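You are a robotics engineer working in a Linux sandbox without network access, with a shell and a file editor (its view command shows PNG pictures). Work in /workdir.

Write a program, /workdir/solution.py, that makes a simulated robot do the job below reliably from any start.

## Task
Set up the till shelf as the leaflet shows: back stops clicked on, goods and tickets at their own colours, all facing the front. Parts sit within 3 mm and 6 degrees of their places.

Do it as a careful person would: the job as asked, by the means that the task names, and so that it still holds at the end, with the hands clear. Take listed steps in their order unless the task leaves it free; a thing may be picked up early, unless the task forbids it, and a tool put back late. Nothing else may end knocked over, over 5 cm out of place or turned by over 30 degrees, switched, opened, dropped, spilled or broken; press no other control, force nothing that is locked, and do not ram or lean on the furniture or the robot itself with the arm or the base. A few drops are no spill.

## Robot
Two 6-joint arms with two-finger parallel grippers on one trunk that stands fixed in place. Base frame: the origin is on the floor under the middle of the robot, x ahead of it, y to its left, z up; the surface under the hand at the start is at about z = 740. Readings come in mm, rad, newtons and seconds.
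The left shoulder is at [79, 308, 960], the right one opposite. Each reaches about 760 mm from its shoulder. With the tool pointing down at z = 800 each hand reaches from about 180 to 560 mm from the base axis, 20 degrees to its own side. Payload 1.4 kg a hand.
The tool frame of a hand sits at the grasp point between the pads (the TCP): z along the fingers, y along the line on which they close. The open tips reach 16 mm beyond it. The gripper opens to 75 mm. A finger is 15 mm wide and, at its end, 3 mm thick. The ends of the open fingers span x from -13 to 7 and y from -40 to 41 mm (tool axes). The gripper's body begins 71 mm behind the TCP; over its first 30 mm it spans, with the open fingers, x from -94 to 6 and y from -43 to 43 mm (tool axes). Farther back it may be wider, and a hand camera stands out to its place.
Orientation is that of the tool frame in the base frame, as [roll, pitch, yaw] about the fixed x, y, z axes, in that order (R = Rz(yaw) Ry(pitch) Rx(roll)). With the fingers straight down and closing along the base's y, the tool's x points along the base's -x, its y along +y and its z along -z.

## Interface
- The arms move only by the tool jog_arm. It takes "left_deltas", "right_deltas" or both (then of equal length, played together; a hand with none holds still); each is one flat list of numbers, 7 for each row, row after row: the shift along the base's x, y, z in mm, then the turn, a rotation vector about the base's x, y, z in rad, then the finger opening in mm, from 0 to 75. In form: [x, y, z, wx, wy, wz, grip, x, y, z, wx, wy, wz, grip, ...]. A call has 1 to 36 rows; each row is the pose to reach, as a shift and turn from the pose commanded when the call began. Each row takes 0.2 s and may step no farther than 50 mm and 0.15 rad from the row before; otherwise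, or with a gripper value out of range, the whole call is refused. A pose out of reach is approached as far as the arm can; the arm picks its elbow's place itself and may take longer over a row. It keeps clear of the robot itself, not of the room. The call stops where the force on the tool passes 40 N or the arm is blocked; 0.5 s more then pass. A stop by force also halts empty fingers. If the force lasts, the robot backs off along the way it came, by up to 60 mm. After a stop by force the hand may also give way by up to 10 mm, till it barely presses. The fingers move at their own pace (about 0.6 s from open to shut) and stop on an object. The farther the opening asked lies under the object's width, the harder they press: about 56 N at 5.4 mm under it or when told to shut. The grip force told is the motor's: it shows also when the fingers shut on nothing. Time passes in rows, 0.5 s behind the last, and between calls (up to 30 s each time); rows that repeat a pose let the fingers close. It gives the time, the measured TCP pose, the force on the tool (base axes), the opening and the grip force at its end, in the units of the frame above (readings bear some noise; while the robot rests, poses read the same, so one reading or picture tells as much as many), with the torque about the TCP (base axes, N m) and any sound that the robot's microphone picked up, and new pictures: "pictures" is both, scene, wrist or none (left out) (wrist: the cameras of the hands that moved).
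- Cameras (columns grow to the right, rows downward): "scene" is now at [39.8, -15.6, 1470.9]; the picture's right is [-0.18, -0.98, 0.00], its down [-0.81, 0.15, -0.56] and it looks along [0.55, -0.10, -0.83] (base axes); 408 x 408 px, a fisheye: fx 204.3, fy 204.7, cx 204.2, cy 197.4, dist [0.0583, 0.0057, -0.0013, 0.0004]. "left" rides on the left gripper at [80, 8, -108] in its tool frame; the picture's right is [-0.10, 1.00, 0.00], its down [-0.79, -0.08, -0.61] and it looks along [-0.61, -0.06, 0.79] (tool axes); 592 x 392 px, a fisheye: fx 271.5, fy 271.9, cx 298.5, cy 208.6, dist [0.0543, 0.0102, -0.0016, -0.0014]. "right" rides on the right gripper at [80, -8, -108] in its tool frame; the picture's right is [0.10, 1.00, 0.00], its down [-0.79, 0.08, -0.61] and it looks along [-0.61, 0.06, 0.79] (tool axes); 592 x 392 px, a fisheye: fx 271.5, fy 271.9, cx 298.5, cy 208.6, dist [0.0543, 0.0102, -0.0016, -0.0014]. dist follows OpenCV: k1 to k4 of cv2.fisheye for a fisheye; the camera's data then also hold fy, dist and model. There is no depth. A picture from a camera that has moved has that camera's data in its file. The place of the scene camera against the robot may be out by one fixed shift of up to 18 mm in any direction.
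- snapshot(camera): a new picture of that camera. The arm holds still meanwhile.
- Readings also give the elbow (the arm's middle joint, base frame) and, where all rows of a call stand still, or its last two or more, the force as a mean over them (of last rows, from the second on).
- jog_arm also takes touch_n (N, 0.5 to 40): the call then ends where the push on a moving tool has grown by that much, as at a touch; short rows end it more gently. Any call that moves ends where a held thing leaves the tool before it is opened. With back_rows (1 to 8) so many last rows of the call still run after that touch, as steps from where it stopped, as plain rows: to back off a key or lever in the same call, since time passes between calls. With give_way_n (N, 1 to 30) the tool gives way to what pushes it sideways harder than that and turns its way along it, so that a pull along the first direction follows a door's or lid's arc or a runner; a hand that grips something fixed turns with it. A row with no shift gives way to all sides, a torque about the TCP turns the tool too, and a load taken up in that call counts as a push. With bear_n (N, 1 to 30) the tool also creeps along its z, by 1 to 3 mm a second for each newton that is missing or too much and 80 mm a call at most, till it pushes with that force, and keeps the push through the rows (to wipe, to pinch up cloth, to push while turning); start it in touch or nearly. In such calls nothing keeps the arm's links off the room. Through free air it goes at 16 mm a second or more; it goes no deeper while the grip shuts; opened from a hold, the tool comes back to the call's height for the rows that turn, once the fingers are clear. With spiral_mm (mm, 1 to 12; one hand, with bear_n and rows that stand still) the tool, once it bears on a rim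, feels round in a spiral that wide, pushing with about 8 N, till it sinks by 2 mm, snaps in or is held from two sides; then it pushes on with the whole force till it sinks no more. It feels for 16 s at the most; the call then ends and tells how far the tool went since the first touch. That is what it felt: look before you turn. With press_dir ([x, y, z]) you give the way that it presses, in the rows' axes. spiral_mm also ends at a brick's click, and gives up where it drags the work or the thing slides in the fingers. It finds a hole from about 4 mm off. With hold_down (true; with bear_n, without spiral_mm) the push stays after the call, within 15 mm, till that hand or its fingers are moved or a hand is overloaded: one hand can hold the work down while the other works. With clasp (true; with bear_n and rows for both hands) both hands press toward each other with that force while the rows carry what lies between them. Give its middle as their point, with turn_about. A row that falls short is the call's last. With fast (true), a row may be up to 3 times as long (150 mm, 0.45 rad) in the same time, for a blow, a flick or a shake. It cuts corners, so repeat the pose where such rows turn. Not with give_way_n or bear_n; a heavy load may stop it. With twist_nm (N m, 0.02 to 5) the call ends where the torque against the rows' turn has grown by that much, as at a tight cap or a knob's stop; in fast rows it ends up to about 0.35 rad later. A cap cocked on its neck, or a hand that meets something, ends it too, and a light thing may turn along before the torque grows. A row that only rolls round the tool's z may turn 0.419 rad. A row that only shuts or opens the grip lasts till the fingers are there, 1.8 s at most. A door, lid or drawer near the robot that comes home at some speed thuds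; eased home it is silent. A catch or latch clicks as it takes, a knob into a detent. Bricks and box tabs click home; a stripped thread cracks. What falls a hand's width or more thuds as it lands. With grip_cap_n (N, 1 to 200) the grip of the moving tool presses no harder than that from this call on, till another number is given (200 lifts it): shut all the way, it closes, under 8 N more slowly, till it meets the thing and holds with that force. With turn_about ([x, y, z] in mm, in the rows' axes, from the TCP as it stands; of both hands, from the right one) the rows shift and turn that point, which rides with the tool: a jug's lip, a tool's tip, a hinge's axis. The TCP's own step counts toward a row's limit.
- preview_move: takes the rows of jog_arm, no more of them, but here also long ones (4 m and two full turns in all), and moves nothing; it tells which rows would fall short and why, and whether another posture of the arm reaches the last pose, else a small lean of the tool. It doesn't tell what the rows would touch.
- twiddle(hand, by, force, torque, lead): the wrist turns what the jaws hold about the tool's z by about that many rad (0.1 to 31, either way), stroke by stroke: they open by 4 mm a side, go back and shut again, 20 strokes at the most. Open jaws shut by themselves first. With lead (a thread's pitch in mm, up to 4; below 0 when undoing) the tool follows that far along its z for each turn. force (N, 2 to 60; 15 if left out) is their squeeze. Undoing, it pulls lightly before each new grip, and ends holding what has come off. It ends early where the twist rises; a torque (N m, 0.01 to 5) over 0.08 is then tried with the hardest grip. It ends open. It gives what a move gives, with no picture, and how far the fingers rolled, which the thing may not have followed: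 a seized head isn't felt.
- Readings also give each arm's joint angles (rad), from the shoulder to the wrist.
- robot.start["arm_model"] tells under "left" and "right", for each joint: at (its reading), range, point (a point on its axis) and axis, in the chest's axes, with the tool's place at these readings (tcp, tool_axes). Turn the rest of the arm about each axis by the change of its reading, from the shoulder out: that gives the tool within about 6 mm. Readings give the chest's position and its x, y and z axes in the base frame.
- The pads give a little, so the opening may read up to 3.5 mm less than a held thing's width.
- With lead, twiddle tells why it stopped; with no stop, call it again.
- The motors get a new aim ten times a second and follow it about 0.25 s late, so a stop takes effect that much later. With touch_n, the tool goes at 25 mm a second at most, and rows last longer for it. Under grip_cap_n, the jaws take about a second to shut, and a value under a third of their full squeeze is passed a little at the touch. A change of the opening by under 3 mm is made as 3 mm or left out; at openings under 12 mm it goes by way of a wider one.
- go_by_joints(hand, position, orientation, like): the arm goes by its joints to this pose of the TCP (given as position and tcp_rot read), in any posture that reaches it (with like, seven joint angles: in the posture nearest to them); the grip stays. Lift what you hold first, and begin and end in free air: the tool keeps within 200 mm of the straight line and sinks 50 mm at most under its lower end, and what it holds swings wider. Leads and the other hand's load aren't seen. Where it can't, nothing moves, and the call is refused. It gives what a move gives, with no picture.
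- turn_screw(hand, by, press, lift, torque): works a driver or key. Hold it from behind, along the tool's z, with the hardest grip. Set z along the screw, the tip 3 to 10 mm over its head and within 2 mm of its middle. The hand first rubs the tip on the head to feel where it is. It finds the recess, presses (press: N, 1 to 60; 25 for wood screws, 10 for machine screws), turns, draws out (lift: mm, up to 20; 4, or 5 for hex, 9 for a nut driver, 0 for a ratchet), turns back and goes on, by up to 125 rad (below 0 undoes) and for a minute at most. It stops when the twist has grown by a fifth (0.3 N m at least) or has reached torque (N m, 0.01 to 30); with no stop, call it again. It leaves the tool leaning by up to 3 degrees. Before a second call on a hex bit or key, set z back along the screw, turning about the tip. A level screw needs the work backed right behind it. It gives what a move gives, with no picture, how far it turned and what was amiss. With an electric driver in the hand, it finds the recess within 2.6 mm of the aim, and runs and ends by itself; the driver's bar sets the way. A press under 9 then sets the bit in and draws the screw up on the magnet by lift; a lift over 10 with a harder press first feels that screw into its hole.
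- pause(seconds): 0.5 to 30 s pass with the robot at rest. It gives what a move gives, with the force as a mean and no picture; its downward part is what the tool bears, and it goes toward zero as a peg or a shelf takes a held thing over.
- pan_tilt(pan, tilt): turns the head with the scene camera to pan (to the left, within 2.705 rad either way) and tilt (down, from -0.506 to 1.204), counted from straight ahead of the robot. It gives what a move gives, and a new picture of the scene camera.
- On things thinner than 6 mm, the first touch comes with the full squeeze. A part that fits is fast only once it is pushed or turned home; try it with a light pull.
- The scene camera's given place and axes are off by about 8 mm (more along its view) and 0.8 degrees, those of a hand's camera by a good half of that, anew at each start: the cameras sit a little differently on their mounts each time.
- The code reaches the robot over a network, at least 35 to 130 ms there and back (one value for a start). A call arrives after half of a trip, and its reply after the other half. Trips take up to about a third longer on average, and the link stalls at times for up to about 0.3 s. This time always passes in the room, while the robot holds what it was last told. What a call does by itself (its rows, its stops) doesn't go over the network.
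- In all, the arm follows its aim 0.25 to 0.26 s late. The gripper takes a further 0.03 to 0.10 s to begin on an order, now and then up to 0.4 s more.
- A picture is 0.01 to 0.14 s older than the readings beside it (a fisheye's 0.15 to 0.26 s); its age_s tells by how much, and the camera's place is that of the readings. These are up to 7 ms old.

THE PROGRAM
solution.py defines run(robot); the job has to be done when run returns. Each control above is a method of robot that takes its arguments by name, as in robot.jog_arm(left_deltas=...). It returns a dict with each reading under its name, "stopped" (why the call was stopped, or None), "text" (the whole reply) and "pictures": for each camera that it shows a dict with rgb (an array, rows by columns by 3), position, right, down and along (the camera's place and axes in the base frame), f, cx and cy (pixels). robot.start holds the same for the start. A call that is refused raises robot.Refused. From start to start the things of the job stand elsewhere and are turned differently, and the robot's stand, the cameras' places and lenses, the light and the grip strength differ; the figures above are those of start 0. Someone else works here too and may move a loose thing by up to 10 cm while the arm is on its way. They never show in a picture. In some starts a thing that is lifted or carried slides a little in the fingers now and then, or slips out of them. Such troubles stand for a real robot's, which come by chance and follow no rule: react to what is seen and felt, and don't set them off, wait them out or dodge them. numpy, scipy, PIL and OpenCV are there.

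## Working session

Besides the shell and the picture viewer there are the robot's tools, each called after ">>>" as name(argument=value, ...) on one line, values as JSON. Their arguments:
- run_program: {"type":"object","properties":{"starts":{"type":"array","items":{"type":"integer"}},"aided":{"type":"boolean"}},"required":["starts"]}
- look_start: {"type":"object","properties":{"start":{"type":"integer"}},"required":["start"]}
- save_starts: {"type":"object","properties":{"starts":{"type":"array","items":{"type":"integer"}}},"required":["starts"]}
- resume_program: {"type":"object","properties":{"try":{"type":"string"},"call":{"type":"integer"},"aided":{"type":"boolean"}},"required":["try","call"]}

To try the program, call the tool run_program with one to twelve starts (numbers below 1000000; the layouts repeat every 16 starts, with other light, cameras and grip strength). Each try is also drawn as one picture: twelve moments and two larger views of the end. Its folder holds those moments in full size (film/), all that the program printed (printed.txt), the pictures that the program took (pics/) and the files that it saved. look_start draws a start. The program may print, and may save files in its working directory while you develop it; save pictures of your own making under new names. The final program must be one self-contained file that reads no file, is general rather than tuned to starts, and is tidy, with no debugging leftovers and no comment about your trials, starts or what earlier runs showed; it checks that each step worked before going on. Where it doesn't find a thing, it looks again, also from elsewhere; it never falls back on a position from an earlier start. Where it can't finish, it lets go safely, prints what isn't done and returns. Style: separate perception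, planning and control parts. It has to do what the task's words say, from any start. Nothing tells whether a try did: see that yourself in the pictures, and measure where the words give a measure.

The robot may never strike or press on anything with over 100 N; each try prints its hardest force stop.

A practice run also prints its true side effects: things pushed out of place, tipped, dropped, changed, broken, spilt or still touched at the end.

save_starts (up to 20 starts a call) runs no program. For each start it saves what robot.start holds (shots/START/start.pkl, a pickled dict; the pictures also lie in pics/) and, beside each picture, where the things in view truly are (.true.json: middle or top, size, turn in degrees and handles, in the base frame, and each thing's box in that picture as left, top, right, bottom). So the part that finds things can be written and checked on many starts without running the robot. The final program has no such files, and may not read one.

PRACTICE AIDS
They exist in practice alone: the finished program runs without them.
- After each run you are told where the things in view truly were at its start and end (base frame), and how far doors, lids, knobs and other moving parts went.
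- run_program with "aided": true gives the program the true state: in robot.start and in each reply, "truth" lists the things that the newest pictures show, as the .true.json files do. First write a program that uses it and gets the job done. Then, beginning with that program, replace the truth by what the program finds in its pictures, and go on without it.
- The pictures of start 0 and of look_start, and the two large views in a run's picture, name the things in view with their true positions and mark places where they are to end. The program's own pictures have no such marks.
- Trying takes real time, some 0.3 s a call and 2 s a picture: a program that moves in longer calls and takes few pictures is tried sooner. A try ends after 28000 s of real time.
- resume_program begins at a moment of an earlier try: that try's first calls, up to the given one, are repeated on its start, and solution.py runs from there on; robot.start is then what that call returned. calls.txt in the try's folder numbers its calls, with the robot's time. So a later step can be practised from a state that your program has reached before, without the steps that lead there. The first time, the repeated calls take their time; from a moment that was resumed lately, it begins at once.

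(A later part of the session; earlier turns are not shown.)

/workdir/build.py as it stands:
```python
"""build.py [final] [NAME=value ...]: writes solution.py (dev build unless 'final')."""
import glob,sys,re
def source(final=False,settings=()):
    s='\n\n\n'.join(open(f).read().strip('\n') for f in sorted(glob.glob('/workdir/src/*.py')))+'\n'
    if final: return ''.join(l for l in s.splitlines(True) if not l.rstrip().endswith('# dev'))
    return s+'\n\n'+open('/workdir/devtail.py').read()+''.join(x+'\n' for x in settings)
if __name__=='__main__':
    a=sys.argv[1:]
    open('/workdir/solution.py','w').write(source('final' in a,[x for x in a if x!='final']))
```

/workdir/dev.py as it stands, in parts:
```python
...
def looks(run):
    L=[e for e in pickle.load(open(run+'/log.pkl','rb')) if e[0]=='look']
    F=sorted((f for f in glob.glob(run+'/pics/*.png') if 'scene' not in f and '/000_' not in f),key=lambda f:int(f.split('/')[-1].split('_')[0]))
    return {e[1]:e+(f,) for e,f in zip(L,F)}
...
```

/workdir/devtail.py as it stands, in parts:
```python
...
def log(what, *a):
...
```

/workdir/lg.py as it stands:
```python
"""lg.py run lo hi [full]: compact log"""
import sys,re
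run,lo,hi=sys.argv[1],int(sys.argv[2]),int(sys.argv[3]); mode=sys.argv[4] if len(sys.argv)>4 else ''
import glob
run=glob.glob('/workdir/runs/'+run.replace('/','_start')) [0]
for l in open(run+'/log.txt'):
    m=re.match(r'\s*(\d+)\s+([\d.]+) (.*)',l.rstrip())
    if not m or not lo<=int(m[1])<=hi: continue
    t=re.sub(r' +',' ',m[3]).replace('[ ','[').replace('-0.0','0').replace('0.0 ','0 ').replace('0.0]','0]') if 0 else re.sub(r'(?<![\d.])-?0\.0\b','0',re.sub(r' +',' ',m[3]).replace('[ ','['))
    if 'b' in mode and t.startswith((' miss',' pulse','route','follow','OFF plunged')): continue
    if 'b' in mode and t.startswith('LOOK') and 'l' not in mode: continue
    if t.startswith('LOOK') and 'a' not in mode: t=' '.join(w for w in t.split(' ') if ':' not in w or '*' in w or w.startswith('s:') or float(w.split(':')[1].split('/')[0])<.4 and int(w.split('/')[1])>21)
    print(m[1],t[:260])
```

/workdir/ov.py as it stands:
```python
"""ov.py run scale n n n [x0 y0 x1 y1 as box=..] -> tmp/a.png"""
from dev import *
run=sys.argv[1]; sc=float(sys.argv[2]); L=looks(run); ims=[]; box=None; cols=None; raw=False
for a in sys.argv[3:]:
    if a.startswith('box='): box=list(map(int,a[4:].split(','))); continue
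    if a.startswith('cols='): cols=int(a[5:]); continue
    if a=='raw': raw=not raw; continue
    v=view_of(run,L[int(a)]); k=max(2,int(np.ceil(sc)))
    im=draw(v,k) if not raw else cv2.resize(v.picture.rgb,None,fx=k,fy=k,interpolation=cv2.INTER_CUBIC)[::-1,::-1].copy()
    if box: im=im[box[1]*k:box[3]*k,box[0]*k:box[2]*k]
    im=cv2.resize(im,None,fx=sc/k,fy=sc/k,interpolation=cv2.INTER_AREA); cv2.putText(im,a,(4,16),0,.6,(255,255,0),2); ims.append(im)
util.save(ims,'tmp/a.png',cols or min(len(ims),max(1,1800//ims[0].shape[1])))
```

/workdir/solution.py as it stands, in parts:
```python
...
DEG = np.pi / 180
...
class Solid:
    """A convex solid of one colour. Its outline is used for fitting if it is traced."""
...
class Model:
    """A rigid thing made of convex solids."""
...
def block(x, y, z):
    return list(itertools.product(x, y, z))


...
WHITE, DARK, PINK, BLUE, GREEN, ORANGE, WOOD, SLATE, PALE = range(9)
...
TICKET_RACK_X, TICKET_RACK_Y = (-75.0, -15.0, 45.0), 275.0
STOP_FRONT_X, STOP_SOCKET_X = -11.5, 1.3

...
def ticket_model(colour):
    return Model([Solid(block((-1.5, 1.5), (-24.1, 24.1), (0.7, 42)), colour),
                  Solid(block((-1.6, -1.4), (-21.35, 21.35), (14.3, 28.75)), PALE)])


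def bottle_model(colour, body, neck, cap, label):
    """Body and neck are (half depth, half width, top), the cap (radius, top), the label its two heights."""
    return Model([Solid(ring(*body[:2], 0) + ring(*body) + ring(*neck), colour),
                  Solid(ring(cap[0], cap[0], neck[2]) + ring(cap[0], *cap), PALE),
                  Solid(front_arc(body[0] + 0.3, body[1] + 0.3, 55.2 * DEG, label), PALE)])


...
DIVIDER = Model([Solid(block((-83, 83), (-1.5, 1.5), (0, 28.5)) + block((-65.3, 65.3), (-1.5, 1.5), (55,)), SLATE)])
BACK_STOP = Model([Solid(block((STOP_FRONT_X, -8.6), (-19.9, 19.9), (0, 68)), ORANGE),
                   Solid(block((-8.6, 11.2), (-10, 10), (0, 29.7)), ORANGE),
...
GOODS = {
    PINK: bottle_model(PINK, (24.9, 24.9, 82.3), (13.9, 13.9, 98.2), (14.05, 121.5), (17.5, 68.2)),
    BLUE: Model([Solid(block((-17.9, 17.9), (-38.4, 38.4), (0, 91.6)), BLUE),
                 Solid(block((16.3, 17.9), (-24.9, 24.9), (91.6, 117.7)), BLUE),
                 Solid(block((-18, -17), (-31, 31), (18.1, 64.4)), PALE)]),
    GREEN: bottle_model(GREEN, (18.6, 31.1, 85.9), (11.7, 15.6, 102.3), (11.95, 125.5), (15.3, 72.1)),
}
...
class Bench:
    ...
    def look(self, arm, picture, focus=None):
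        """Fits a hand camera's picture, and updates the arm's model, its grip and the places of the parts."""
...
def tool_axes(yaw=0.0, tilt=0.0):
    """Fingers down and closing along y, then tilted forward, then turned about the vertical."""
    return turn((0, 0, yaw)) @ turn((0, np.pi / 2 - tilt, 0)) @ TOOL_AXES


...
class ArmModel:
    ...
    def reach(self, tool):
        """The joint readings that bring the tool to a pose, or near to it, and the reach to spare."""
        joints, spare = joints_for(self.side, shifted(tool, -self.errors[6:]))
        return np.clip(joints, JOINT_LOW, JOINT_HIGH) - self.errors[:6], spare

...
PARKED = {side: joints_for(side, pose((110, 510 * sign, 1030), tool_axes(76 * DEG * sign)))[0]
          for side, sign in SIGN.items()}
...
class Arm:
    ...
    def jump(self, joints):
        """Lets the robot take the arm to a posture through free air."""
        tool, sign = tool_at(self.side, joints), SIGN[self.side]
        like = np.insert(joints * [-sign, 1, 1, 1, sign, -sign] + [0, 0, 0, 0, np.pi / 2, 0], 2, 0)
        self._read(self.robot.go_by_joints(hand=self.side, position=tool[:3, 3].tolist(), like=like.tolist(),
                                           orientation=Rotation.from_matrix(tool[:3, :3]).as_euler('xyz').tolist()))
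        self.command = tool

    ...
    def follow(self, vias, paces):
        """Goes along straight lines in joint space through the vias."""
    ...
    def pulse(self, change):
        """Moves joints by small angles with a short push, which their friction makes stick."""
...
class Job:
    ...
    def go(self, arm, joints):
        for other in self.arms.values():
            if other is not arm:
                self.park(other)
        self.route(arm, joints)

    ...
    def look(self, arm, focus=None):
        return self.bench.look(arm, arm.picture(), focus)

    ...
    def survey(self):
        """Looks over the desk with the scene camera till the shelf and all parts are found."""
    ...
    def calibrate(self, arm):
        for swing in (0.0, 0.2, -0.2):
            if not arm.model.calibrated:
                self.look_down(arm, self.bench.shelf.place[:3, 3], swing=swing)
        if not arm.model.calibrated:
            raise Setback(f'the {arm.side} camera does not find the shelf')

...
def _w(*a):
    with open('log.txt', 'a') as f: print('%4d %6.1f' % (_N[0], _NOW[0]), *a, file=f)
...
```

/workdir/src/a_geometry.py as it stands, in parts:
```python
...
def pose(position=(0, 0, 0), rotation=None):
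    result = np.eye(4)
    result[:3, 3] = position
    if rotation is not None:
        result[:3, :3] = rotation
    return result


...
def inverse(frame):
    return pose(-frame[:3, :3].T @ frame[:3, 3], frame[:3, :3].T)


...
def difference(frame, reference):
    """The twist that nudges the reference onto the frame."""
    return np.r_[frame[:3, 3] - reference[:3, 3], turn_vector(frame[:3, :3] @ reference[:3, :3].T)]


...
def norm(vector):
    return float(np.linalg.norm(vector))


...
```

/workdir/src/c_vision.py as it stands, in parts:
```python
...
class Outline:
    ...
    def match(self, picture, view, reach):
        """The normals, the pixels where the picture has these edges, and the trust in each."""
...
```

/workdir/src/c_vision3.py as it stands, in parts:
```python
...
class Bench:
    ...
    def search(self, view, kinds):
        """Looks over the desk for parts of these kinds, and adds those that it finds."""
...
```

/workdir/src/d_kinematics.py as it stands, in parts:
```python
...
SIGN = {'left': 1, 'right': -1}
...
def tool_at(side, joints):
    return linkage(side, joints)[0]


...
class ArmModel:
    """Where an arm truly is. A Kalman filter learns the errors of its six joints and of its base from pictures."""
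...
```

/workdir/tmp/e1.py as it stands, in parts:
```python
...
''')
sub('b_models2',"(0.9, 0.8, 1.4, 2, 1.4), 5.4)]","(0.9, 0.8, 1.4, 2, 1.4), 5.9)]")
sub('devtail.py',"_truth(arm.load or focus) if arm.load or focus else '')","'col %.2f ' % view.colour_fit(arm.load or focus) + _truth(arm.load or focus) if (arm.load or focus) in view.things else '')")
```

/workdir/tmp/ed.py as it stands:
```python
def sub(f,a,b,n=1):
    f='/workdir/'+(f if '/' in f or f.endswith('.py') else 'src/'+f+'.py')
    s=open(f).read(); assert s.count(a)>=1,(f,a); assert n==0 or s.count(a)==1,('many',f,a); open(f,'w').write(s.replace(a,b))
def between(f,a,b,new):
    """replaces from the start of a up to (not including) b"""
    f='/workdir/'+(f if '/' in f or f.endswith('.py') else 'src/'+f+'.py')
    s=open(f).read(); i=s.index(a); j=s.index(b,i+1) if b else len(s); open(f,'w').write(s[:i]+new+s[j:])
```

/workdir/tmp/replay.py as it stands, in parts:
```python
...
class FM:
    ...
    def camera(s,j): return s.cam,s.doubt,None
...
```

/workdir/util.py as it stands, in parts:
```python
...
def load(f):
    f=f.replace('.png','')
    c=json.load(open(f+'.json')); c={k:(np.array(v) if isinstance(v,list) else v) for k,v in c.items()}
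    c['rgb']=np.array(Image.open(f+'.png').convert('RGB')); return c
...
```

```bash
cd /workdir && python lg.py 022/35 686 692 a | cut -c1-200; python lg.py 022/35 745 753 a | cut -c1-200;  python lg.py 022/35 578 584 a | cut -c1-200; sed -n '688,692p' runs/022_start35/calls.txt | cut -c1-300; python ov.py runs/022_start35 1 cols=2 687 694
```

```text
686 follow r 7 rows, short [0 11 -12 -1 0 6] [-1 1 1 -1 0 -1] mm [3.2 0.1 -0.7] open 71.8
687 LOOK r tool [-2.3 0 0] [0 0.1 -0.1] s:0.67/142 gb:0.81/196 gb:0.09/45 pb:0.16/30 bb:1.00/55 bb*:0.99/277 col 0.96 T err [-0.2 -0.1 -0.1] yaw -12/-13 tilt 0/0
687  miss [2.3 0.7 -0.3 0.1 0 -0.2]
688  pulse [0 0 0 -17 2 8] -> [1 -1 -2 -30 5 7]
688  miss [-1.6 -0.5 -1.8 -0.3 0.3 -0.1]
689  pulse [0 0 10 0 -4 0] -> [0 0 14 0 -4 0]
689  miss [0.8 0.3 0.2 -0.1 0.2 0]
690 grip 0 -> 0 N 0 None
691 grip 72.0 -> 72.2 N 0.1 None
691 SETBACK the fingers missed the blue box
692 follow r 5 rows, short [5 3 -1 3 -1 0] [1 -1 -1 1 -1 1] mm [-0.3 1.7 -0.8] open 72.2
692 PLAN blue box [441.0 -326.0 740.0] yaw -12 -> front blue box [483.0 -37.0] right tilt 25 yaw 0 cost 7.4
692 route right [[438, -325, 915]]
745 SOUGHT green bottle [3.7 0.6 0] [0 0 1.2] support 0.17 -> 0.91
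745 LOOK r tool [-8.8 1.6 -7.6] [0 1.8 0.3] s:0.87/274 d:0.79/21 bt:0.78/18 gt:0.62/13 pt:0.94/15 gb*:0.91/178 gb:0.96/141 pb:0.92/27 pb:0.92/27 bb:0.80/80 bb:0.93/99 bs:0.94/18 col 0.94 T err [0.6 0.
745 PLAN green bottle [437.0 -221.0 740.0] yaw 11 -> front green bottle [484.0 -114.0] right tilt 20 yaw 0 cost 5.2
746 follow r 7 rows, short [1 5 -20 4 -2 4] [-1 1 1 -1 1 -1] mm [5.6 1.3 3.7] open 52.8
747 LOOK r tool [-1.9 -0.2 -0.3] [0 0.2 -0.1] s:0.82/251 d:0.53/19 bt:0.54/21 gb*:0.81/205 gb:0.98/158 pb:0.94/16 bb:0.91/45 bb:0.96/99 col 0.95 T err [0.1 0.5 -0.2] yaw 11/10 tilt 0/0
747  miss [3.6 0.1 2.0 0 -0.2 0.2]
748  pulse [0 0 -12 -12 2 -7] -> [-1 0 -9 -21 3 -10]
748  miss [-0.5 0.2 0.4 -0.1 0.2 0]
749 !! ['stopped in row 1 (right hand): the held thing left the tool; the commanded pose is now the measured one']
749 grip 0 -> 0 N 14.5 stopped in row 1 (right hand): the held thing left the tool; the commanded pose is now the measured one
750 grip 54.0 -> 54.0 N 0 None
750 SETBACK the fingers missed the green bottle
751 follow r 5 rows, short [2 5 -19 21 -1 2] [0 -1 -1 1 0 0] mm [0.4 0.6 2.8] open 54.0
751 PLAN green bottle [437.0 -220.0 740.0] yaw 11 -> front green bottle [484.0 -114.0] right tilt 20 yaw 0 cost 5.2
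751 route right [[421, -224, 923]]
752 follow r 2 rows, short [1 2 -16 20 4 3] [0 1 -1 1 -1 1] mm [-0.6 1.2 2.9] open 54.0
753 SOUGHT green bottle [-7.6 1.6 0] [0 0 -0.6] support 0.19 -> 0.85
753 SOUGHT green bottle [-5.6 2.7 0] [0 0 0.2] support 0.17 -> 0.99
753 LOOK r tool [9.4 1.8 9.2] [0.4 -2.2 -0.2] s:0.90/328 d:0.84/20 bt:0.70/17 gt:0.64/11 pt:0.86/13 gb*:0.79/173 gb:0.97/142 pb:0.85/65 pb:0.98/33 bb:0.84/104 bb:0.92/99 bs:0.90/22 col 0.93 T err [-1.
753 PLAN green bottle [436.0 -221.0 740.0] yaw 11 -> front green bottle [484.0 -114.0] right tilt 20 yaw 0 cost 5.2
578 follow r 3 rows, short [-1 -14 -14 11 -3 -3] [0 0 1 -1 0 -1] mm [2.7 1.0 11.3] open 2.0
579 LOOK r tool [0.7 2.3 4.0] [0.1 -0.7 0.4] grip [0.3 0 0.1] [0 -0.5 -0.1] s:0.79/663 d:0.63/55 bt:0.85/78 gt:0.76/78 pt:0.84/66 pb:0.65/22 bb:0.94/83 bs:0.94/54 bs:0.86/22 bs:0.95/21 d*:0.85/77 col 
579 RETRY the divider has slid too far in the fingers
580 follow r 3 rows, short [1 10 12 -8 -1 0] [0 0 -1 1 0 0] mm [-1.6 -1.3 -8.6] open 2.0
580 route right [[482, 78, 822]]
581 follow r 3 rows, short [-3 -8 -7 20 -2 -1] [-1 0 1 -1 1 0] mm [0.3 -2.9 5.8] open 2.2
582 LOOK r tool [-6.6 -2.8 -7.9] [-1.1 1.2 0.1] grip [-0.2 0 -0.1] [0.1 0.3 0] s:0.72/645 d:0.58/57 bt:0.50/78 gt:0.57/75 pt:0.51/58 pb:0.56/20 bb:0.95/81 bs:0.82/53 bs:0.46/25 bs:0.60/25 d*:0.92/79 c
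582 RETRY the divider has slid too far in the fingers
583 !! ['stopped in row 1 (right hand): the held thing left the tool; the commanded pose is now the measured one']
583 SETBACK the right arm was stopped: stopped in row 1 (right hand): the held thing left the tool; the commanded pose is now the measured one
584 grip 26.0 -> 26.0 N 0 None
584 PLAN pink bottle [544.0 -261.0 740.0] yaw -2 -> rear pink bottle [541.0 34.0] right tilt 40 yaw 12 cost 6.8
584 route right [[473, 77, 827], [513, -267, 913]]
688 820.9 s jog_arm
689 822.0 s jog_arm
690 827.0 s jog_arm
691 828.1 s jog_arm
692 830.1 s jog_arm
```

View /workdir/tmp/a.png

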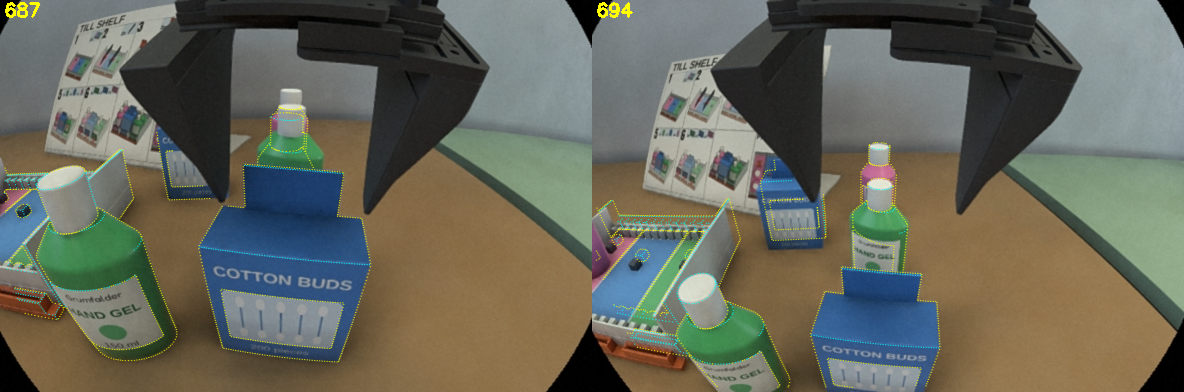

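```bash
cd /workdir && cat > tmp/hy.py <<'EOF'
import sys; sys.path.insert(0,'/workdir')
from dev import *
def table(run,side):
    L=pickle.load(open(run+'/log.pkl','rb')); rows=[]; q=None; aim=None; last=np.zeros(6); lastamt=np.zeros(6)
    for e in L:
        if e[0]=='send' and e[2]==side:
            aims,q1=e[3],e[4]
            if q is not None:
                d=q1-q
                if len(aims)>4: d=np.where(np.abs(aims[-3]-aims[-5])>.004,aims[-3]-aims[-5],d)
                last=np.where(np.abs(d)>.003,np.sign(d),last); lastamt=np.where(np.abs(d)>.003,d,lastamt)
            q=q1; aim=aims[-1]
        if e[0]=='look' and e[2]==side and aim is not None and np.sqrt(np.diag(e[9])[:3]).max()<1.0:
            rows.append((e[1],e[3],e[8],e[5],aim-e[3],last.copy(),lastamt.copy(),e[12]))
    if len(rows)<8: return None
    arm=ArmModel(side,rows[0][3]); 
    def solve(r,base):
        arm.errors[:]=np.r_[np.zeros(6),base]
        for _ in range(4):
            c,_,J=arm.camera(r[1]); arm.errors[:6]+=np.linalg.solve(J[:,:6],difference(r[2],c))
        return arm.errors[:6].copy()
    from scipy.optimize import least_squares
    sub=rows[::max(len(rows)//25,1)]
    base=least_squares(lambda b:np.r_[((E:=np.array([solve(r,b) for r in sub]))-E.mean(0)).ravel()*100,b/15],np.zeros(3),diff_step=None,x_scale=5).x
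    return rows,np.array([solve(r,base) for r in rows]),base
if __name__=='__main__':
  if len(sys.argv)>2:
    rows,E,base=table(sys.argv[1],sys.argv[2]); lo,hi=map(int,sys.argv[3:5])
    for r,e in zip(rows,E):
        if lo<=r[0]<=hi: print(r[0],'q',np.round(r[1][1:4],2),'err',np.rint(e*1000).astype(int),'pull',np.rint(r[4]*1000).astype(int),'last',np.rint(r[6][1:4]*1000).astype(int))
  else:
    for run in sorted(glob.glob(sys.argv[1])):
      for side in SIGN:
        T=table(run,side)
        if T:
            rows,E,base=T; out=[]
            for j in range(6):
                A=np.array([[1,r[5][j],r[4][j]*100,*r[1][1:4],r[1][j]] for r in rows]); x=np.linalg.lstsq(A,E[:,j]*1000,rcond=1e-4)[0]
                out.append('%4.1f/%4.1f|%3.1f'%(x[1],x[2],np.std(E[:,j]*1000-A@x)))
            print(run[5:],side[0],len(rows),' '.join(out))
EOF
python tmp/hy.py 'runs/022_*'; python tmp/hy.py runs/022_start35 right 660 765
```

```text
022_start32 l 708 -0.4/ 1.3|1.2  0.0/-0.8|0.5  0.0/ 0.3|1.2  0.0/ 0.1|1.0 -0.0/-0.8|0.8 -0.0/-0.4|0.7
022_start35 l 24 -0.9/-3.2|1.4 -0.5/-0.4|2.2 -0.3/-0.6|2.9 -2.0/-1.1|3.3 -0.2/-0.4|1.1  0.1/ 1.1|0.8
022_start35 r 274 -0.4/ 0.1|1.8 -0.8/ 0.6|3.9  3.0/ 2.0|10.3  0.7/ 0.4|4.2 -0.0/-1.5|2.3  0.1/ 0.4|2.4
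022_start37 l 1402 -0.2/ 2.4|2.2 -0.2/-0.6|2.2 -0.2/ 0.3|2.7 -0.5/ 0.4|3.4 -0.8/ 0.3|3.7 -0.1/ 0.6|3.2
022_start38 l 378 -0.1/-0.6|1.5 -0.4/-0.4|2.9 -1.1/ 1.6|4.5 -3.1/ 0.6|10.7 -0.7/ 0.1|1.8 -2.6/ 1.2|8.4
022_start41 l 474 -0.0/-1.8|1.3  0.5/-1.7|3.2 -1.8/-3.9|9.8  2.5/ 1.9|8.8  0.1/-0.8|2.1 -0.1/-2.0|2.5
022_start46 l 43 -1.0/-3.3|1.7 -2.6/-0.3|4.7 -1.6/ 4.3|9.4 -0.9/-5.9|8.0 -0.5/ 1.2|1.3 -0.6/ 2.8|3.1
022_start46 r 114 -0.1/-3.1|1.4  0.1/-1.1|2.8  0.1/ 1.9|3.9 -0.9/ 0.5|3.1 -0.1/ 0.3|2.6 -0.2/ 0.1|1.7
664 q [0.8 1.0 0.6] err [ 5  2 14 46 -6 56] pull [  0 -11 -12 -12   3   4] last [ -5   5 -48]
666 q [0.8 1.0 0.6] err [ 5  1 12 46 -6 55] pull [  2 -12  -3 -14   0   3] last [ -5   9 -48]
668 q [0.8 1.0 0.6] err [ 5  3  9 48 -6 55] pull [  2  -1 -10 -13   0   4] last [ 41   9 -48]
672 q [0.8 1.2 0.4] err [ 7  6  6 50 -7 55] pull [  2 -10  -8 -11   1   2] last [ 14  -5 -99]
674 q [0.8 1.2 0.4] err [ 7  6  6 50 -7 55] pull [  2 -12  -5 -15   1   2] last [ 14  -5 -99]
676 q [0.8 1.2 0.4] err [ 7  4  5 50 -8 54] pull [  2  16  -6 -10   0   3] last [ 16  -5 -99]
678 q [0.8 1.2 0.4] err [ 6  4  6 49 -9 54] pull [-2  3  3  9  3  0] last [ 16  -5 -99]
681 q [0.7 1.2 0.6] err [ 2 14 18 60 -5 53] pull [  4   1 -10  -6   7   0] last [-49  29  53]
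683 q [0.7 0.9 1.2] err [  7  -1  14  45 -11  58] pull [ 1  0  7 -3  6 -2] last [  6 -47  90]
685 q [0.1 1.9 0.6] err [11 11 22 55 -3 63] pull [ -1   3 -11  -2   9  -1] last [-45  89 -54]
687 q [0.3 2.0 0.3] err [11  8 26 57 -3 66] pull [  2   7 -15  -2   4  10] last [ 52  17 -70]
694 q [0.2 1.9 0.6] err [ 10 -17  26  71  -1  69] pull [ 7 -3 -1 -1  4  4] last [ 23 -33  29]
696 q [0.2 2.0 0.3] err [11  4 25 64 -3 70] pull [  7  25 -16 -29   4  14] last [ 62  23 -84]
705 q [0.2 1.9 0.6] err [  6 -17  26  51  -5  83] pull [  6   2 -12   6   7   6] last [ 41 -52  55]
707 q [0.3 2.0 0.4] err [ 9 -2 25 55 -3 79] pull [  7  15 -19 -13  -8   7] last [ 49  20 -58]
715 q [0.6 1.1 0.9] err [ 10  -1  16  43 -16  63] pull [  4   0 -12   0   1   5] last [ 40 -27  -7]
719 q [0.7 1.1 0.9] err [  9   2  11  47 -15  62] pull [ 2 -5 -4 -2  4  1] last [36 -4 -8]
721 q [0.7 1.1 0.9] err [  8   3   7  48 -15  60] pull [ 2  0 -5 -2  3  2] last [41 -4 -8]
725 q [0.7 1.2 0.8] err [ 12   6   1  53 -16  60] pull [ 5 -7 -9  2  5  3] last [24  5 -4]
730 q [0.7 1.3 0.6] err [ 11   8   0  53 -14  60] pull [  1 -10  -1  -4   2   3] last [ 21  89 -11]
732 q [0.6 1.3 0.6] err [ 10   7   0  52 -15  60] pull [ 1 -6 -7 -2  4  0] last [ -5  89 -11]
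734 q [0.7 1.3 0.6] err [ 10   7   0  51 -15  60] pull [ 2  0  4 -6  2  3] last [ 44  -8 -11]
736 q [0.7 1.3 0.6] err [ 11   7   1  52 -16  59] pull [ 3 -7 -3 -4  3  3] last [ -9  -8 -11]
738 q [0.7 1.3 0.6] err [  9   5   0  53 -15  59] pull [ 0 23 -6 -1  4  4] last [ 14  -8 -11]
740 q [0.7 1.3 0.6] err [  9   7   1  52 -15  59] pull [0 3 3 2 1 0] last [ 14  -8 -11]
743 q [0.6 1.2 0.8] err [  7   6   3  51 -16  60] pull [ 2 -2 -5  4  5  0] last [-32 -36  71]
745 q [0.2 1.9 0.7] err [13 11 23 56 -9 63] pull [  4  -7 -11  -2   5   3] last [-47  70 -12]
747 q [0.3 1.9 0.5] err [13 10 26 57 -9 65] pull [  3   1 -23   2   2   8] last [ 48  27 -75]
753 q [0.2 1.8 0.7] err [ 13   2   4  48 -11  67] pull [  3  -2 -19  19   8   7] last [ 13 -20  24]
755 q [0.3 1.9 0.5] err [ 14   6  11  56 -11  66] pull [ 3 -8 -4 11  2 12] last [ 42  26 -55]
761 q [0.5 1.3 1.0] err [  9   2   5  50 -15  63] pull [  8 -14 -17   6   7  16] last [  87 -118   31]
```

```bash
cd /workdir && cat > tmp/cr.py <<'EOF'
import sys; sys.path.insert(0,'/workdir')
from dev import *
for run in sys.argv[1:]:
    LK=looks(run); R={'left':[],'right':[]}
    for n,e in LK.items():
        j=json.load(open(e[-1][:-4]+'.json')); C=pose(j['position'],np.c_[j['right'],j['down'],j['along']]); R[e[2]].append((n,tool_at(e[2],e[3]),C,j.get('age_s')))
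    for side,r in R.items():
        if len(r)<5: continue
        M=[inverse(t)@C for _,t,C,_ in r]; D=np.array([difference(m,M[0]) for m in M]); D-=np.median(D,0); d=np.linalg.norm(D[:,:3],axis=1)
        print(run,side,len(r),np.percentile(d,[50,90,99,100]),[(r[i][0],round(d[i],1)) for i in np.argsort(-d)[:6]])
EOF
python tmp/cr.py runs/022_start35 runs/022_start46 runs/022_start41; cat runs/022_start35/pics/753_right.json | head -c 600
```

```text
runs/022_start35 left 24 [0.3 0.5 0.5 0.5] [(867, np.float64(0.5)), (863, np.float64(0.5)), (7, np.float64(0.5)), (849, np.float64(0.4)), (19, np.float64(0.4)), (888, np.float64(0.4))]
runs/022_start35 right 276 [0.4 0.8 1.6 2.5] [(235, np.float64(2.5)), (568, np.float64(2.2)), (541, np.float64(1.7)), (502, np.float64(1.6)), (346, np.float64(1.6)), (466, np.float64(1.6))]
runs/022_start46 left 44 [0.3 0.5 1.2 1.6] [(55, np.float64(1.6)), (101, np.float64(0.7)), (103, np.float64(0.5)), (65, np.float64(0.5)), (429, np.float64(0.5)), (149, np.float64(0.5))]
runs/022_start46 right 118 [0.3 0.5 0.7 0.8] [(306, np.float64(0.8)), (25, np.float64(0.7)), (177, np.float64(0.7)), (168, np.float64(0.7)), (36, np.float64(0.7)), (46, np.float64(0.6))]
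runs/022_start41 left 474 [0.3 0.5 0.7 0.9] [(1032, np.float64(0.9)), (1104, np.float64(0.9)), (874, np.float64(0.7)), (267, np.float64(0.7)), (211, np.float64(0.7)), (1152, np.float64(0.7))]cat: runs/022_start35/pics/753_right.json: No such file or directory
```

```bash
cd /workdir && python tmp/hy.py runs/022_start46 left 0 500 | awk '{$1=$1};1' | sed 's/pull \[[^]]*\]//' | cut -c1-90; python tmp/hy.py runs/022_start41 left 0 135 | awk '{$1=$1};1' | sed 's/pull \[[^]]*\]//' | cut -c1-90 | awk 'NR%2==0'
```

```text
55 q [0.9 0.6 1.4] err [ 18 3 -47 101 4 11]  last [0 0 0]
57 q [0.5 1.7 0.6] err [ 16 -2 -68 123 -1 10]  last [-37 92 -62]
59 q [0.6 1.7 0.4] err [ 16 -14 -54 121 -1 10]  last [ 54 11 -68]
63 q [0.5 1.7 0.6] err [ 26 -11 -51 117 -1 19]  last [ 7 21 -21]
65 q [0.6 1.8 0.5] err [ 23 -13 -48 117 -1 19]  last [ 34 34 -52]
67 q [0.6 1.8 0.5] err [ 23 -15 -49 117 -1 19]  last [ 6 34 -52]
69 q [0.6 1.8 0.5] err [ 24 -13 -49 118 1 19]  last [ 6 34 -52]
72 q [0.5 1.7 0.7] err [ 26 0 -63 120 0 19]  last [-41 -34 78]
103 q [0.4 2.0 0.4] err [ 17 -20 -54 127 -4 11]  last [ 53 14 -64]
108 q [0.5 1.8 0.6] err [ 29 -11 -51 117 -3 21]  last [ 50 -45 119]
110 q [0.6 1.8 0.5] err [ 28 -13 -48 115 -2 22]  last [ 45 -45 -49]
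112 q [0.6 1.8 0.5] err [ 27 -15 -48 115 -1 22]  last [ 16 -45 -49]
114 q [0.6 1.8 0.5] err [ 27 -13 -48 116 0 22]  last [ 16 -45 -49]
117 q [0.5 1.7 0.7] err [ 28 -3 -60 117 -1 21]  last [-42 -33 77]
143 q [0.7 1.5 0.4] err [ 20 -6 -58 116 0 9]  last [ 29 -7 -48]
145 q [0.8 1.4 0.3] err [ 20 -12 -47 112 1 8]  last [ 59 -32 -24]
149 q [1.0 0.8 0.7] err [ 19 31 -111 136 0 14]  last [-70 89 -80]
152 q [1.0 1.0 0.5] err [ 18 5 -61 109 0 16]  last [ 15 71 -97]
155 q [1.0 1.0 0.6] err [ 18 5 -59 108 0 17]  last [15 71 7]
157 q [1.0 1.0 0.6] err [ 18 4 -58 107 1 17]  last [15 71 7]
159 q [1.0 1.0 0.5] err [ 18 0 -55 103 1 18]  last [22 71 -7]
165 q [0.8 1.1 0.6] err [ 18 6 -62 107 2 17]  last [-53 13 45]
416 q [ 0.2 2.3 -0.0] err [ 22 -28 -48 129 0 13]  last [ 14 35 -87]
418 q [ 0.4 2.2 -0.2] err [ 17 -40 -37 133 3 11]  last [ 93 -17 -75]
423 q [0.9 1.3 0.5] err [ 21 -5 -44 106 0 20]  last [ 98 -83 -17]
425 q [0.9 1.3 0.4] err [ 21 -6 -42 104 0 20]  last [ 9 -83 -33]
427 q [0.9 1.3 0.4] err [ 21 -6 -42 104 0 21]  last [ 9 -83 -33]
429 q [0.9 1.3 0.4] err [ 22 -11 -38 101 1 21]  last [ 34 -83 -19]
432 q [0.8 1.3 0.6] err [ 25 -1 -51 108 0 20]  last [-48 24 60]
434 q [ 0.3 2.1 -0.1] err [ 16 -27 -42 121 2 12]  last [-10 57 -81]
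436 q [ 0.6 2.1 -0.3] err [ 15 -35 -31 119 5 11]  last [ 87 -36 -53]
440 q [1.1 0.8 0.7] err [ 20 7 -59 107 3 20]  last [ 95 -80 -17]
445 q [1.2 0.8 0.7] err [ 21 6 -54 104 1 21]  last [35 -4 3]
450 q [1.2 0.8 0.7] err [ 22 6 -55 105 0 21]  last [35 -3 -4]
452 q [1.2 0.7 0.7] err [ 22 1 -47 100 3 22]  last [ 37 -17 -10]
455 q [1.1 0.8 0.8] err [ 23 9 -59 104 3 22]  last [-48 10 49]
457 q [0.6 1.7 0.1] err [ 14 -15 -47 110 3 12]  last [101 -63 -37]
459 q [0.8 1.6 0.0] err [ 14 -22 -33 108 5 12]  last [ 66 -34 -27]
463 q [0.7 1.7 0.3] err [ 22 -16 -32 95 0 26]  last [ 92 -59 -35]
469 q [0.7 1.7 0.2] err [ 23 -18 -28 92 -1 28]  last [ 22 10 -15]
472 q [0.7 1.6 0.3] err [ 22 -20 -30 91 1 28]  last [ 19 -46 -7]
474 q [0.7 1.6 0.3] err [ 22 -20 -25 88 2 27]  last [ 21 -46 -20]
477 q [0.6 1.6 0.4] err [ 23 -12 -37 96 1 25]  last [-55 16 65]
15 q [0.5 1.9 0.1] err [ 21 20 -62 60 -32 -4]  last [ -36 116 -118]
21 q [1.1 0.8 0.7] err [ 25 47 -105 72 -32 3]  last [ 80 -112 49]
25 q [1.1 0.8 0.7] err [ 23 40 -97 68 -31 4]  last [ 27 13 -11]
31 q [1.0 0.9 0.7] err [ 27 35 -80 56 -33 6]  last [-52 15 44]
35 q [0.7 1.6 0.4] err [ 17 24 -78 73 -27 -11]  last [ 60 27 -65]
42 q [1.0 0.9 0.8] err [ 22 55 -126 90 -29 -2]  last [ 21 -120 -26]
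47 q [1.0 1.0 0.7] err [ 27 44 -106 78 -29 -1]  last [-11 42 4]
56 q [1.0 1.0 0.8] err [ 25 53 -122 87 -30 -1]  last [31 -6 12]
62 q [1.0 1.0 0.8] err [ 22 54 -123 88 -30 -1]  last [31 3 3]
67 q [1.0 1.1 0.7] err [ 26 44 -105 79 -29 0]  last [-14 52 -56]
73 q [1.0 1.0 0.8] err [ 22 51 -117 85 -30 -1]  last [ 25 -22 9]
77 q [1.0 1.0 0.8] err [ 23 51 -117 85 -30 -1]  last [ 25 -22 4]
82 q [1.0 1.1 0.7] err [ 25 44 -106 79 -28 -2]  last [ -6 37 -45]
88 q [0.7 1.6 0.4] err [ 17 26 -80 74 -30 -9]  last [ 7 39 10]
94 q [0.7 1.6 0.4] err [ 19 26 -79 74 -28 -11]  last [ 7 39 -3]
98 q [0.7 1.6 0.4] err [ 18 22 -79 75 -27 -11]  last [34 39 -6]
102 q [0.7 1.6 0.4] err [ 18 22 -78 74 -27 -11]  last [34 39 -6]
107 q [0.7 1.6 0.4] err [ 17 22 -79 75 -27 -11]  last [34 39 -5]
111 q [0.7 1.6 0.4] err [ 16 22 -79 75 -27 -12]  last [41 39 -6]
115 q [0.7 1.6 0.4] err [ 17 23 -79 75 -26 -12]  last [41 39 -6]
121 q [0.7 1.6 0.4] err [ 20 26 -80 73 -26 -12]  last [-5 39 13]
126 q [0.7 1.6 0.4] err [ 19 23 -79 74 -27 -12]  last [42 -4 4]
131 q [0.7 1.6 0.4] err [ 20 26 -80 73 -27 -11]  last [ 10 52 -24]
```

```bash
cd /workdir && cat > tmp/lk.py <<'EOF'
import sys,re,glob,numpy as np
for f in sorted(glob.glob('runs/%s*/log.txt'%sys.argv[1])):
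    out={'l':[],'r':[]}; rows={'l':0,'r':0}
    for l in open(f):
        m=re.search(r'follow (\w) (\d+) rows',l)
        if m: rows[m[1]]+=int(m[2])
        m=re.match(r'\s*(\d+)\s+[\d.]+ LOOK (\w) tool \[(.*?)\] \[(.*?)\]',l)
        if m:
            t=np.array(m[3].split(),float); r=np.array(m[4].split(),float); out[m[2]].append((int(m[1]),np.linalg.norm(t),rows[m[2]],r[1])); rows[m[2]]=0
    for s,o in out.items():
        if len(o)>5:
            near=[x for x in o[1:] if x[2]<=8]; far=[x for x in o[1:] if x[2]>8]
            print(f[5:-8],s,'near',len(near),np.round(np.percentile([x[1] for x in near],[50,90]),1),'far',np.round(np.percentile([x[1] for x in far],[50,90]),1),[(x[0],round(x[1]),x[3]) for x in near if x[1]>6][:9])
EOF
python tmp/lk.py 022 | sed 's/np.float64//g'; python tmp/lk.py 018| sed 's/np.float64//g'
```

```text
022_start32 l near 700 [0.8 1.8] far [2.8 5.6] []
022_start35 l near 16 [1.2 2.3] far [3.4 4. ] []
022_start35 r near 265 [1.9 8.1] far [ 7.2 12. ] [(133, 6, (0.6)), (184, 8, (1.0)), (261, 8, (0.8)), (264, 8, (-0.8)), (276, 8, (1.0)), (285, 7, (0.6)), (302, 11, (1.1)), (305, 7, (-0.7)), (311, 10, (1.1))]
022_start37 l near 1686 [0.8 2.3] far [2.8 5.4] [(8469, 6, (0.5)), (8577, 8, (0.7)), (8613, 7, (0.7)), (8712, 7, (-0.6)), (8720, 8, (0.6)), (8752, 7, (0.7))]
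022_start37 r near 8 [1.7 3.2] far [0. 5.] []
022_start38 l near 209 [0.9 1.8] far [1.2 2.6] []
022_start41 l near 461 [0.6 1.9] far [2.2 3.8] []
022_start46 l near 31 [0.9 1.7] far [3.8 5.4] []
022_start46 r near 98 [0.8 1.6] far [3.7 5.6] []
018_start0 l near 79 [1.  2.2] far [3.4 5.6] []
018_start0 r near 70 [0.8 1.6] far [2.9 5.1] []
018_start1 l near 53 [0.8 1.6] far [5.4 7.5] []
018_start1 r near 86 [0.9 1.7] far [3.2 5.8] []
018_start5 l near 108 [0.9 1.7] far [2.6 6.3] []
```

```bash
cd /workdir && cat > tmp/e2.py <<'EOF'
import sys; sys.path.insert(0,'/workdir/tmp')
from ed import *
sub('b_models',"block((-1.5, 1.5), (-24.1, 24.1), (0.7, 42))","block((-1.5, 1.5), (-23.9, 23.9), (0.4, 41.5))")
sub('b_models',"(-21.35, 21.35), (14.3, 28.75)","(-21.1, 21.1), (14.0, 28.25)")
sub('b_models',"55.2 * DEG","54.5 * DEG")
sub('b_models',"(24.9, 24.9, 82.3), (13.9, 13.9, 98.2), (14.05, 121.5), (17.5, 68.2)","(25.05, 25.05, 81.2), (13.9, 13.9, 97.6), (14.0, 121.6), (17.2, 67.6)")
sub('b_models',"(18.6, 31.1, 85.9), (11.7, 15.6, 102.3), (11.95, 125.5), (15.3, 72.1)","(19.0, 31.4, 84.4), (11.9, 15.25, 102.0), (12.1, 124.6), (15.3, 72.0)")
between('b_models',"    BLUE: Model([Solid(block((-17.9","    GREEN: bottle","""    BLUE: Model([Solid(block((-17.95, 17.95), (-37.7, 37.7), (0, 91.3)), BLUE),
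                 Solid(block((16.35, 17.95), (-24.7, 24.7), (91.3, 117.5)), BLUE),
                 Solid(block((-18.05, -17), (-30.5, 30.5), (17.4, 64.2)), PALE)]),
""")
sub('b_models',"(-19.9, 19.9), (0, 68))","(-19.95, 19.95), (0, 67.7))")
sub('b_models',"STOP_FRONT_X, STOP_SOCKET_X = -11.5, 1.3","STOP_FRONT_X, STOP_SOCKET_X = -11.4, 1.3")
EOF
python tmp/e2.py && cat > exp12.py <<'EOF'
def _run(robot):
    job = Job(robot)
    for arm in job.arms.values():
        arm.jump(PARKED[arm.side]); arm.parked = True
    job.survey(); arm = job.arms['right']; job.calibrate(arm)
    base = job.bench.shelf.place[:3, 3]
    q0 = arm.model.reach(pose((420, -225, 935), tool_axes(0.2, 20 * DEG)))[0]
    job.go(arm, q0); job.look(arm)
    for j, a in ((2, -.08), (2, .08), (2, -.08), (2, .08), (1, -.08), (1, .08), (3, -.1), (3, .1)):
        arm.follow([arm.joints + a * np.eye(6)[j]], [16]); _w('moved', j, a); job.look(arm)
    for j, a in ((2, -.012), (2, .012), (3, -.02), (3, .02)):
        arm.pulse(a * np.eye(6)[j]); job.look(arm)
EOF
python build.py "$(cat exp12.py)" && tail -5 solution.py | head -3; grep -n "_run" solution.py
```

```text
    job.go(arm, q0); job.look(arm)
    for j, a in ((2, -.08), (2, .08), (2, -.08), (2, .08), (1, -.08), (1, .08), (3, -.1), (3, .1)):
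        arm.follow([arm.joints + a * np.eye(6)[j]], [16]); _w('moved', j, a); job.look(arm)
1939:_run = run
1941:    try: _run(_Counted(robot))
1944:def _run(robot):
```

>>> run_program(starts=[35], aided=true)

```text
start 35: the program ran to its end; ended at 35 s after 33 calls; force stops 0; side effects: none; picture: runs/023_start35/film.png
truly, at the start (base frame, mm): shelf divider middle [540.0, 153.0, 775.0], turned -90.0 degrees; shelf divider middle [540.0, 107.0, 775.0], turned -90.0 degrees; bubble mix bottle middle [544.0, -267.0, 801.0], turned -92.0 degrees; bubble mix bottle middle [699.0, -362.0, 801.0], turned -96.0 degrees; pink price ticket middle [585.0, 225.0, 769.0], turned -90.0 degrees; cotton bud box middle [646.0, -242.0, 799.0], turned -88.0 degrees; cotton bud box middle [441.0, -332.0, 799.0], turned -103.0 degrees; blue price ticket middle [465.0, 225.0, 769.0], turned -90.0 degrees; hand gel bottle middle [437.0, -227.0, 803.0], turned -80.0 degrees; hand gel bottle middle [568.0, -348.0, 803.0], turned -113.0 degrees; green price ticket middle [525.0, 225.0, 769.0], turned -90.0 degrees; back stop middle [468.0, 316.0, 774.0], turned -81.0 degrees; back stop middle [413.0, 235.0, 774.0], turned -107.0 degrees; back stop middle [553.0, 365.0, 774.0], turned -68.0 degrees; till shelf middle [534.0, -50.0, 774.0], turned -90.0 degrees
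truly, at the end (base frame, mm): shelf divider middle [540.0, 153.0, 775.0], turned -90.0 degrees; shelf divider middle [540.0, 107.0, 775.0], turned -90.0 degrees; bubble mix bottle middle [544.0, -267.0, 801.0], turned -92.0 degrees; bubble mix bottle middle [699.0, -362.0, 801.0], turned -96.0 degrees; pink price ticket middle [585.0, 225.0, 769.0], turned -90.0 degrees; cotton bud box middle [646.0, -242.0, 799.0], turned -88.0 degrees; cotton bud box middle [441.0, -332.0, 799.0], turned -103.0 degrees; blue price ticket middle [465.0, 225.0, 769.0], turned -90.0 degrees; hand gel bottle middle [437.0, -227.0, 803.0], turned -80.0 degrees; hand gel bottle middle [568.0, -348.0, 803.0], turned -113.0 degrees; green price ticket middle [525.0, 225.0, 769.0], turned -90.0 degrees; back stop middle [468.0, 316.0, 774.0], turned -81.0 degrees; back stop middle [413.0, 235.0, 774.0], turned -107.0 degrees; back stop middle [553.0, 365.0, 774.0], turned -68.0 degrees; till shelf middle [534.0, -50.0, 774.0], turned -90.0 degrees
wall 55 s, sim 35 s, calls 33
```

```bash
cd /workdir; python lg.py 023/35 0 100 l | grep -v route | cut -c1-120
```

```text
5 survey [538.4 -43.4] 0.3 [('divider', 538, 114), ('divider', 537, 160), ('blue ticket', 462, 231), ('green ticket', 52
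6 follow r 17 rows, short [0 3 8 -10 -12 0] [1 1 -1 -1 0 -1] mm [1.3 -1.5 -3.4] open 75.0
7 LOOK r tool [-1.5 0.2 -2.4] [-1.4 3.2 -3.2] s:0.92/536
8 follow r 7 rows, short [-5 -6 8 -9 5 -2] [-1 -1 1 -1 0 -1] mm [0.3 -1.2 0] open 75.0
9 LOOK r tool [3.9 1.2 -1.0] [0.3 -0.2 0.1] s:0.89/386
10 follow r 3 rows, short [2 0 2 1 0 2] [0 0 -1 0 0 0] mm [-1.0 0.6 -0.6] open 75.0
10 moved 2 -0.08
11 LOOK r tool [-0.7 0.5 0] [0 0.1 0] s:0.91/422
12 follow r 3 rows, short [2 1 2 -1 0 -1] [0 0 1 0 0 0] mm [-0.6 0.5 -0.9] open 75.0
12 moved 2 0.08
13 LOOK r tool [0.5 0.7 0.1] [0 0 0.1] s:0.90/385
14 follow r 3 rows, short [0 0 4 0 0 1] [0 0 -1 0 0 0] mm [-1.0 -0.2 -1.0] open 75.0
14 moved 2 -0.08
15 LOOK r tool [-0.4 0 0.2] [0 0 0] s:0.91/426
16 follow r 3 rows, short [0 0 -1 -1 0 -1] [0 0 1 0 0 0] mm [0.6 0 0.3] open 75.0
16 moved 2 0.08
17 LOOK r tool [0.4 0 -0.1] [0 0 0] s:0.90/385
18 follow r 3 rows, short [-2 8 5 -4 0 -1] [0 -1 0 0 0 0] mm [-0.1 -0.7 -4.1] open 75.0
18 moved 1 -0.08
19 LOOK r tool [0 -0.6 0] [0 0 -0.1] s:0.90/400
20 follow r 3 rows, short [-1 7 -5 4 -1 0] [0 1 0 0 0 0] mm [0.3 -0.4 -1.2] open 75.0
20 moved 1 0.08
21 LOOK r tool [0.2 -0.5 0.4] [0 -0.1 -0.1] s:0.88/392
22 follow r 3 rows, short [-1 0 0 -2 2 1] [0 0 0 -1 0 0] mm [0.3 0.2 -0.1] open 75.0
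22 moved 3 -0.1
23 LOOK r tool [-0.4 0 -0.1] [0.1 0.1 0] s:0.92/445
24 follow r 3 rows, short [2 0 0 5 -2 0] [0 0 0 1 0 0] mm [-1.5 0.2 -0.2] open 75.0
24 moved 3 0.1
25 LOOK r tool [0.3 0.5 0.1] [0 -0.1 0.1] s:0.89/395
26  pulse [0 0 -12 0 0 0] -> [2 0 -23 0 -1 2]
27 LOOK r tool [0 -0.6 0] [-0.1 0 0] s:0.89/400
28  pulse [0 0 12 0 0 0] -> [1 -2 15 -1 0 0]
29 LOOK r tool [-0.1 -0.3 -0.4] [0 0.1 0] s:0.91/396
30  pulse [0 0 0 -20 0 0] -> [0 1 -2 -18 0 0]
31 LOOK r tool [0 0 0] [0 0 0] s:0.93/411
32  pulse [0 0 0 20 0 0] -> [-2 0 1 25 1 -1]
33 LOOK r tool [0.2 0.3 0.3] [0 -0.1 0.1] s:0.91/395
```

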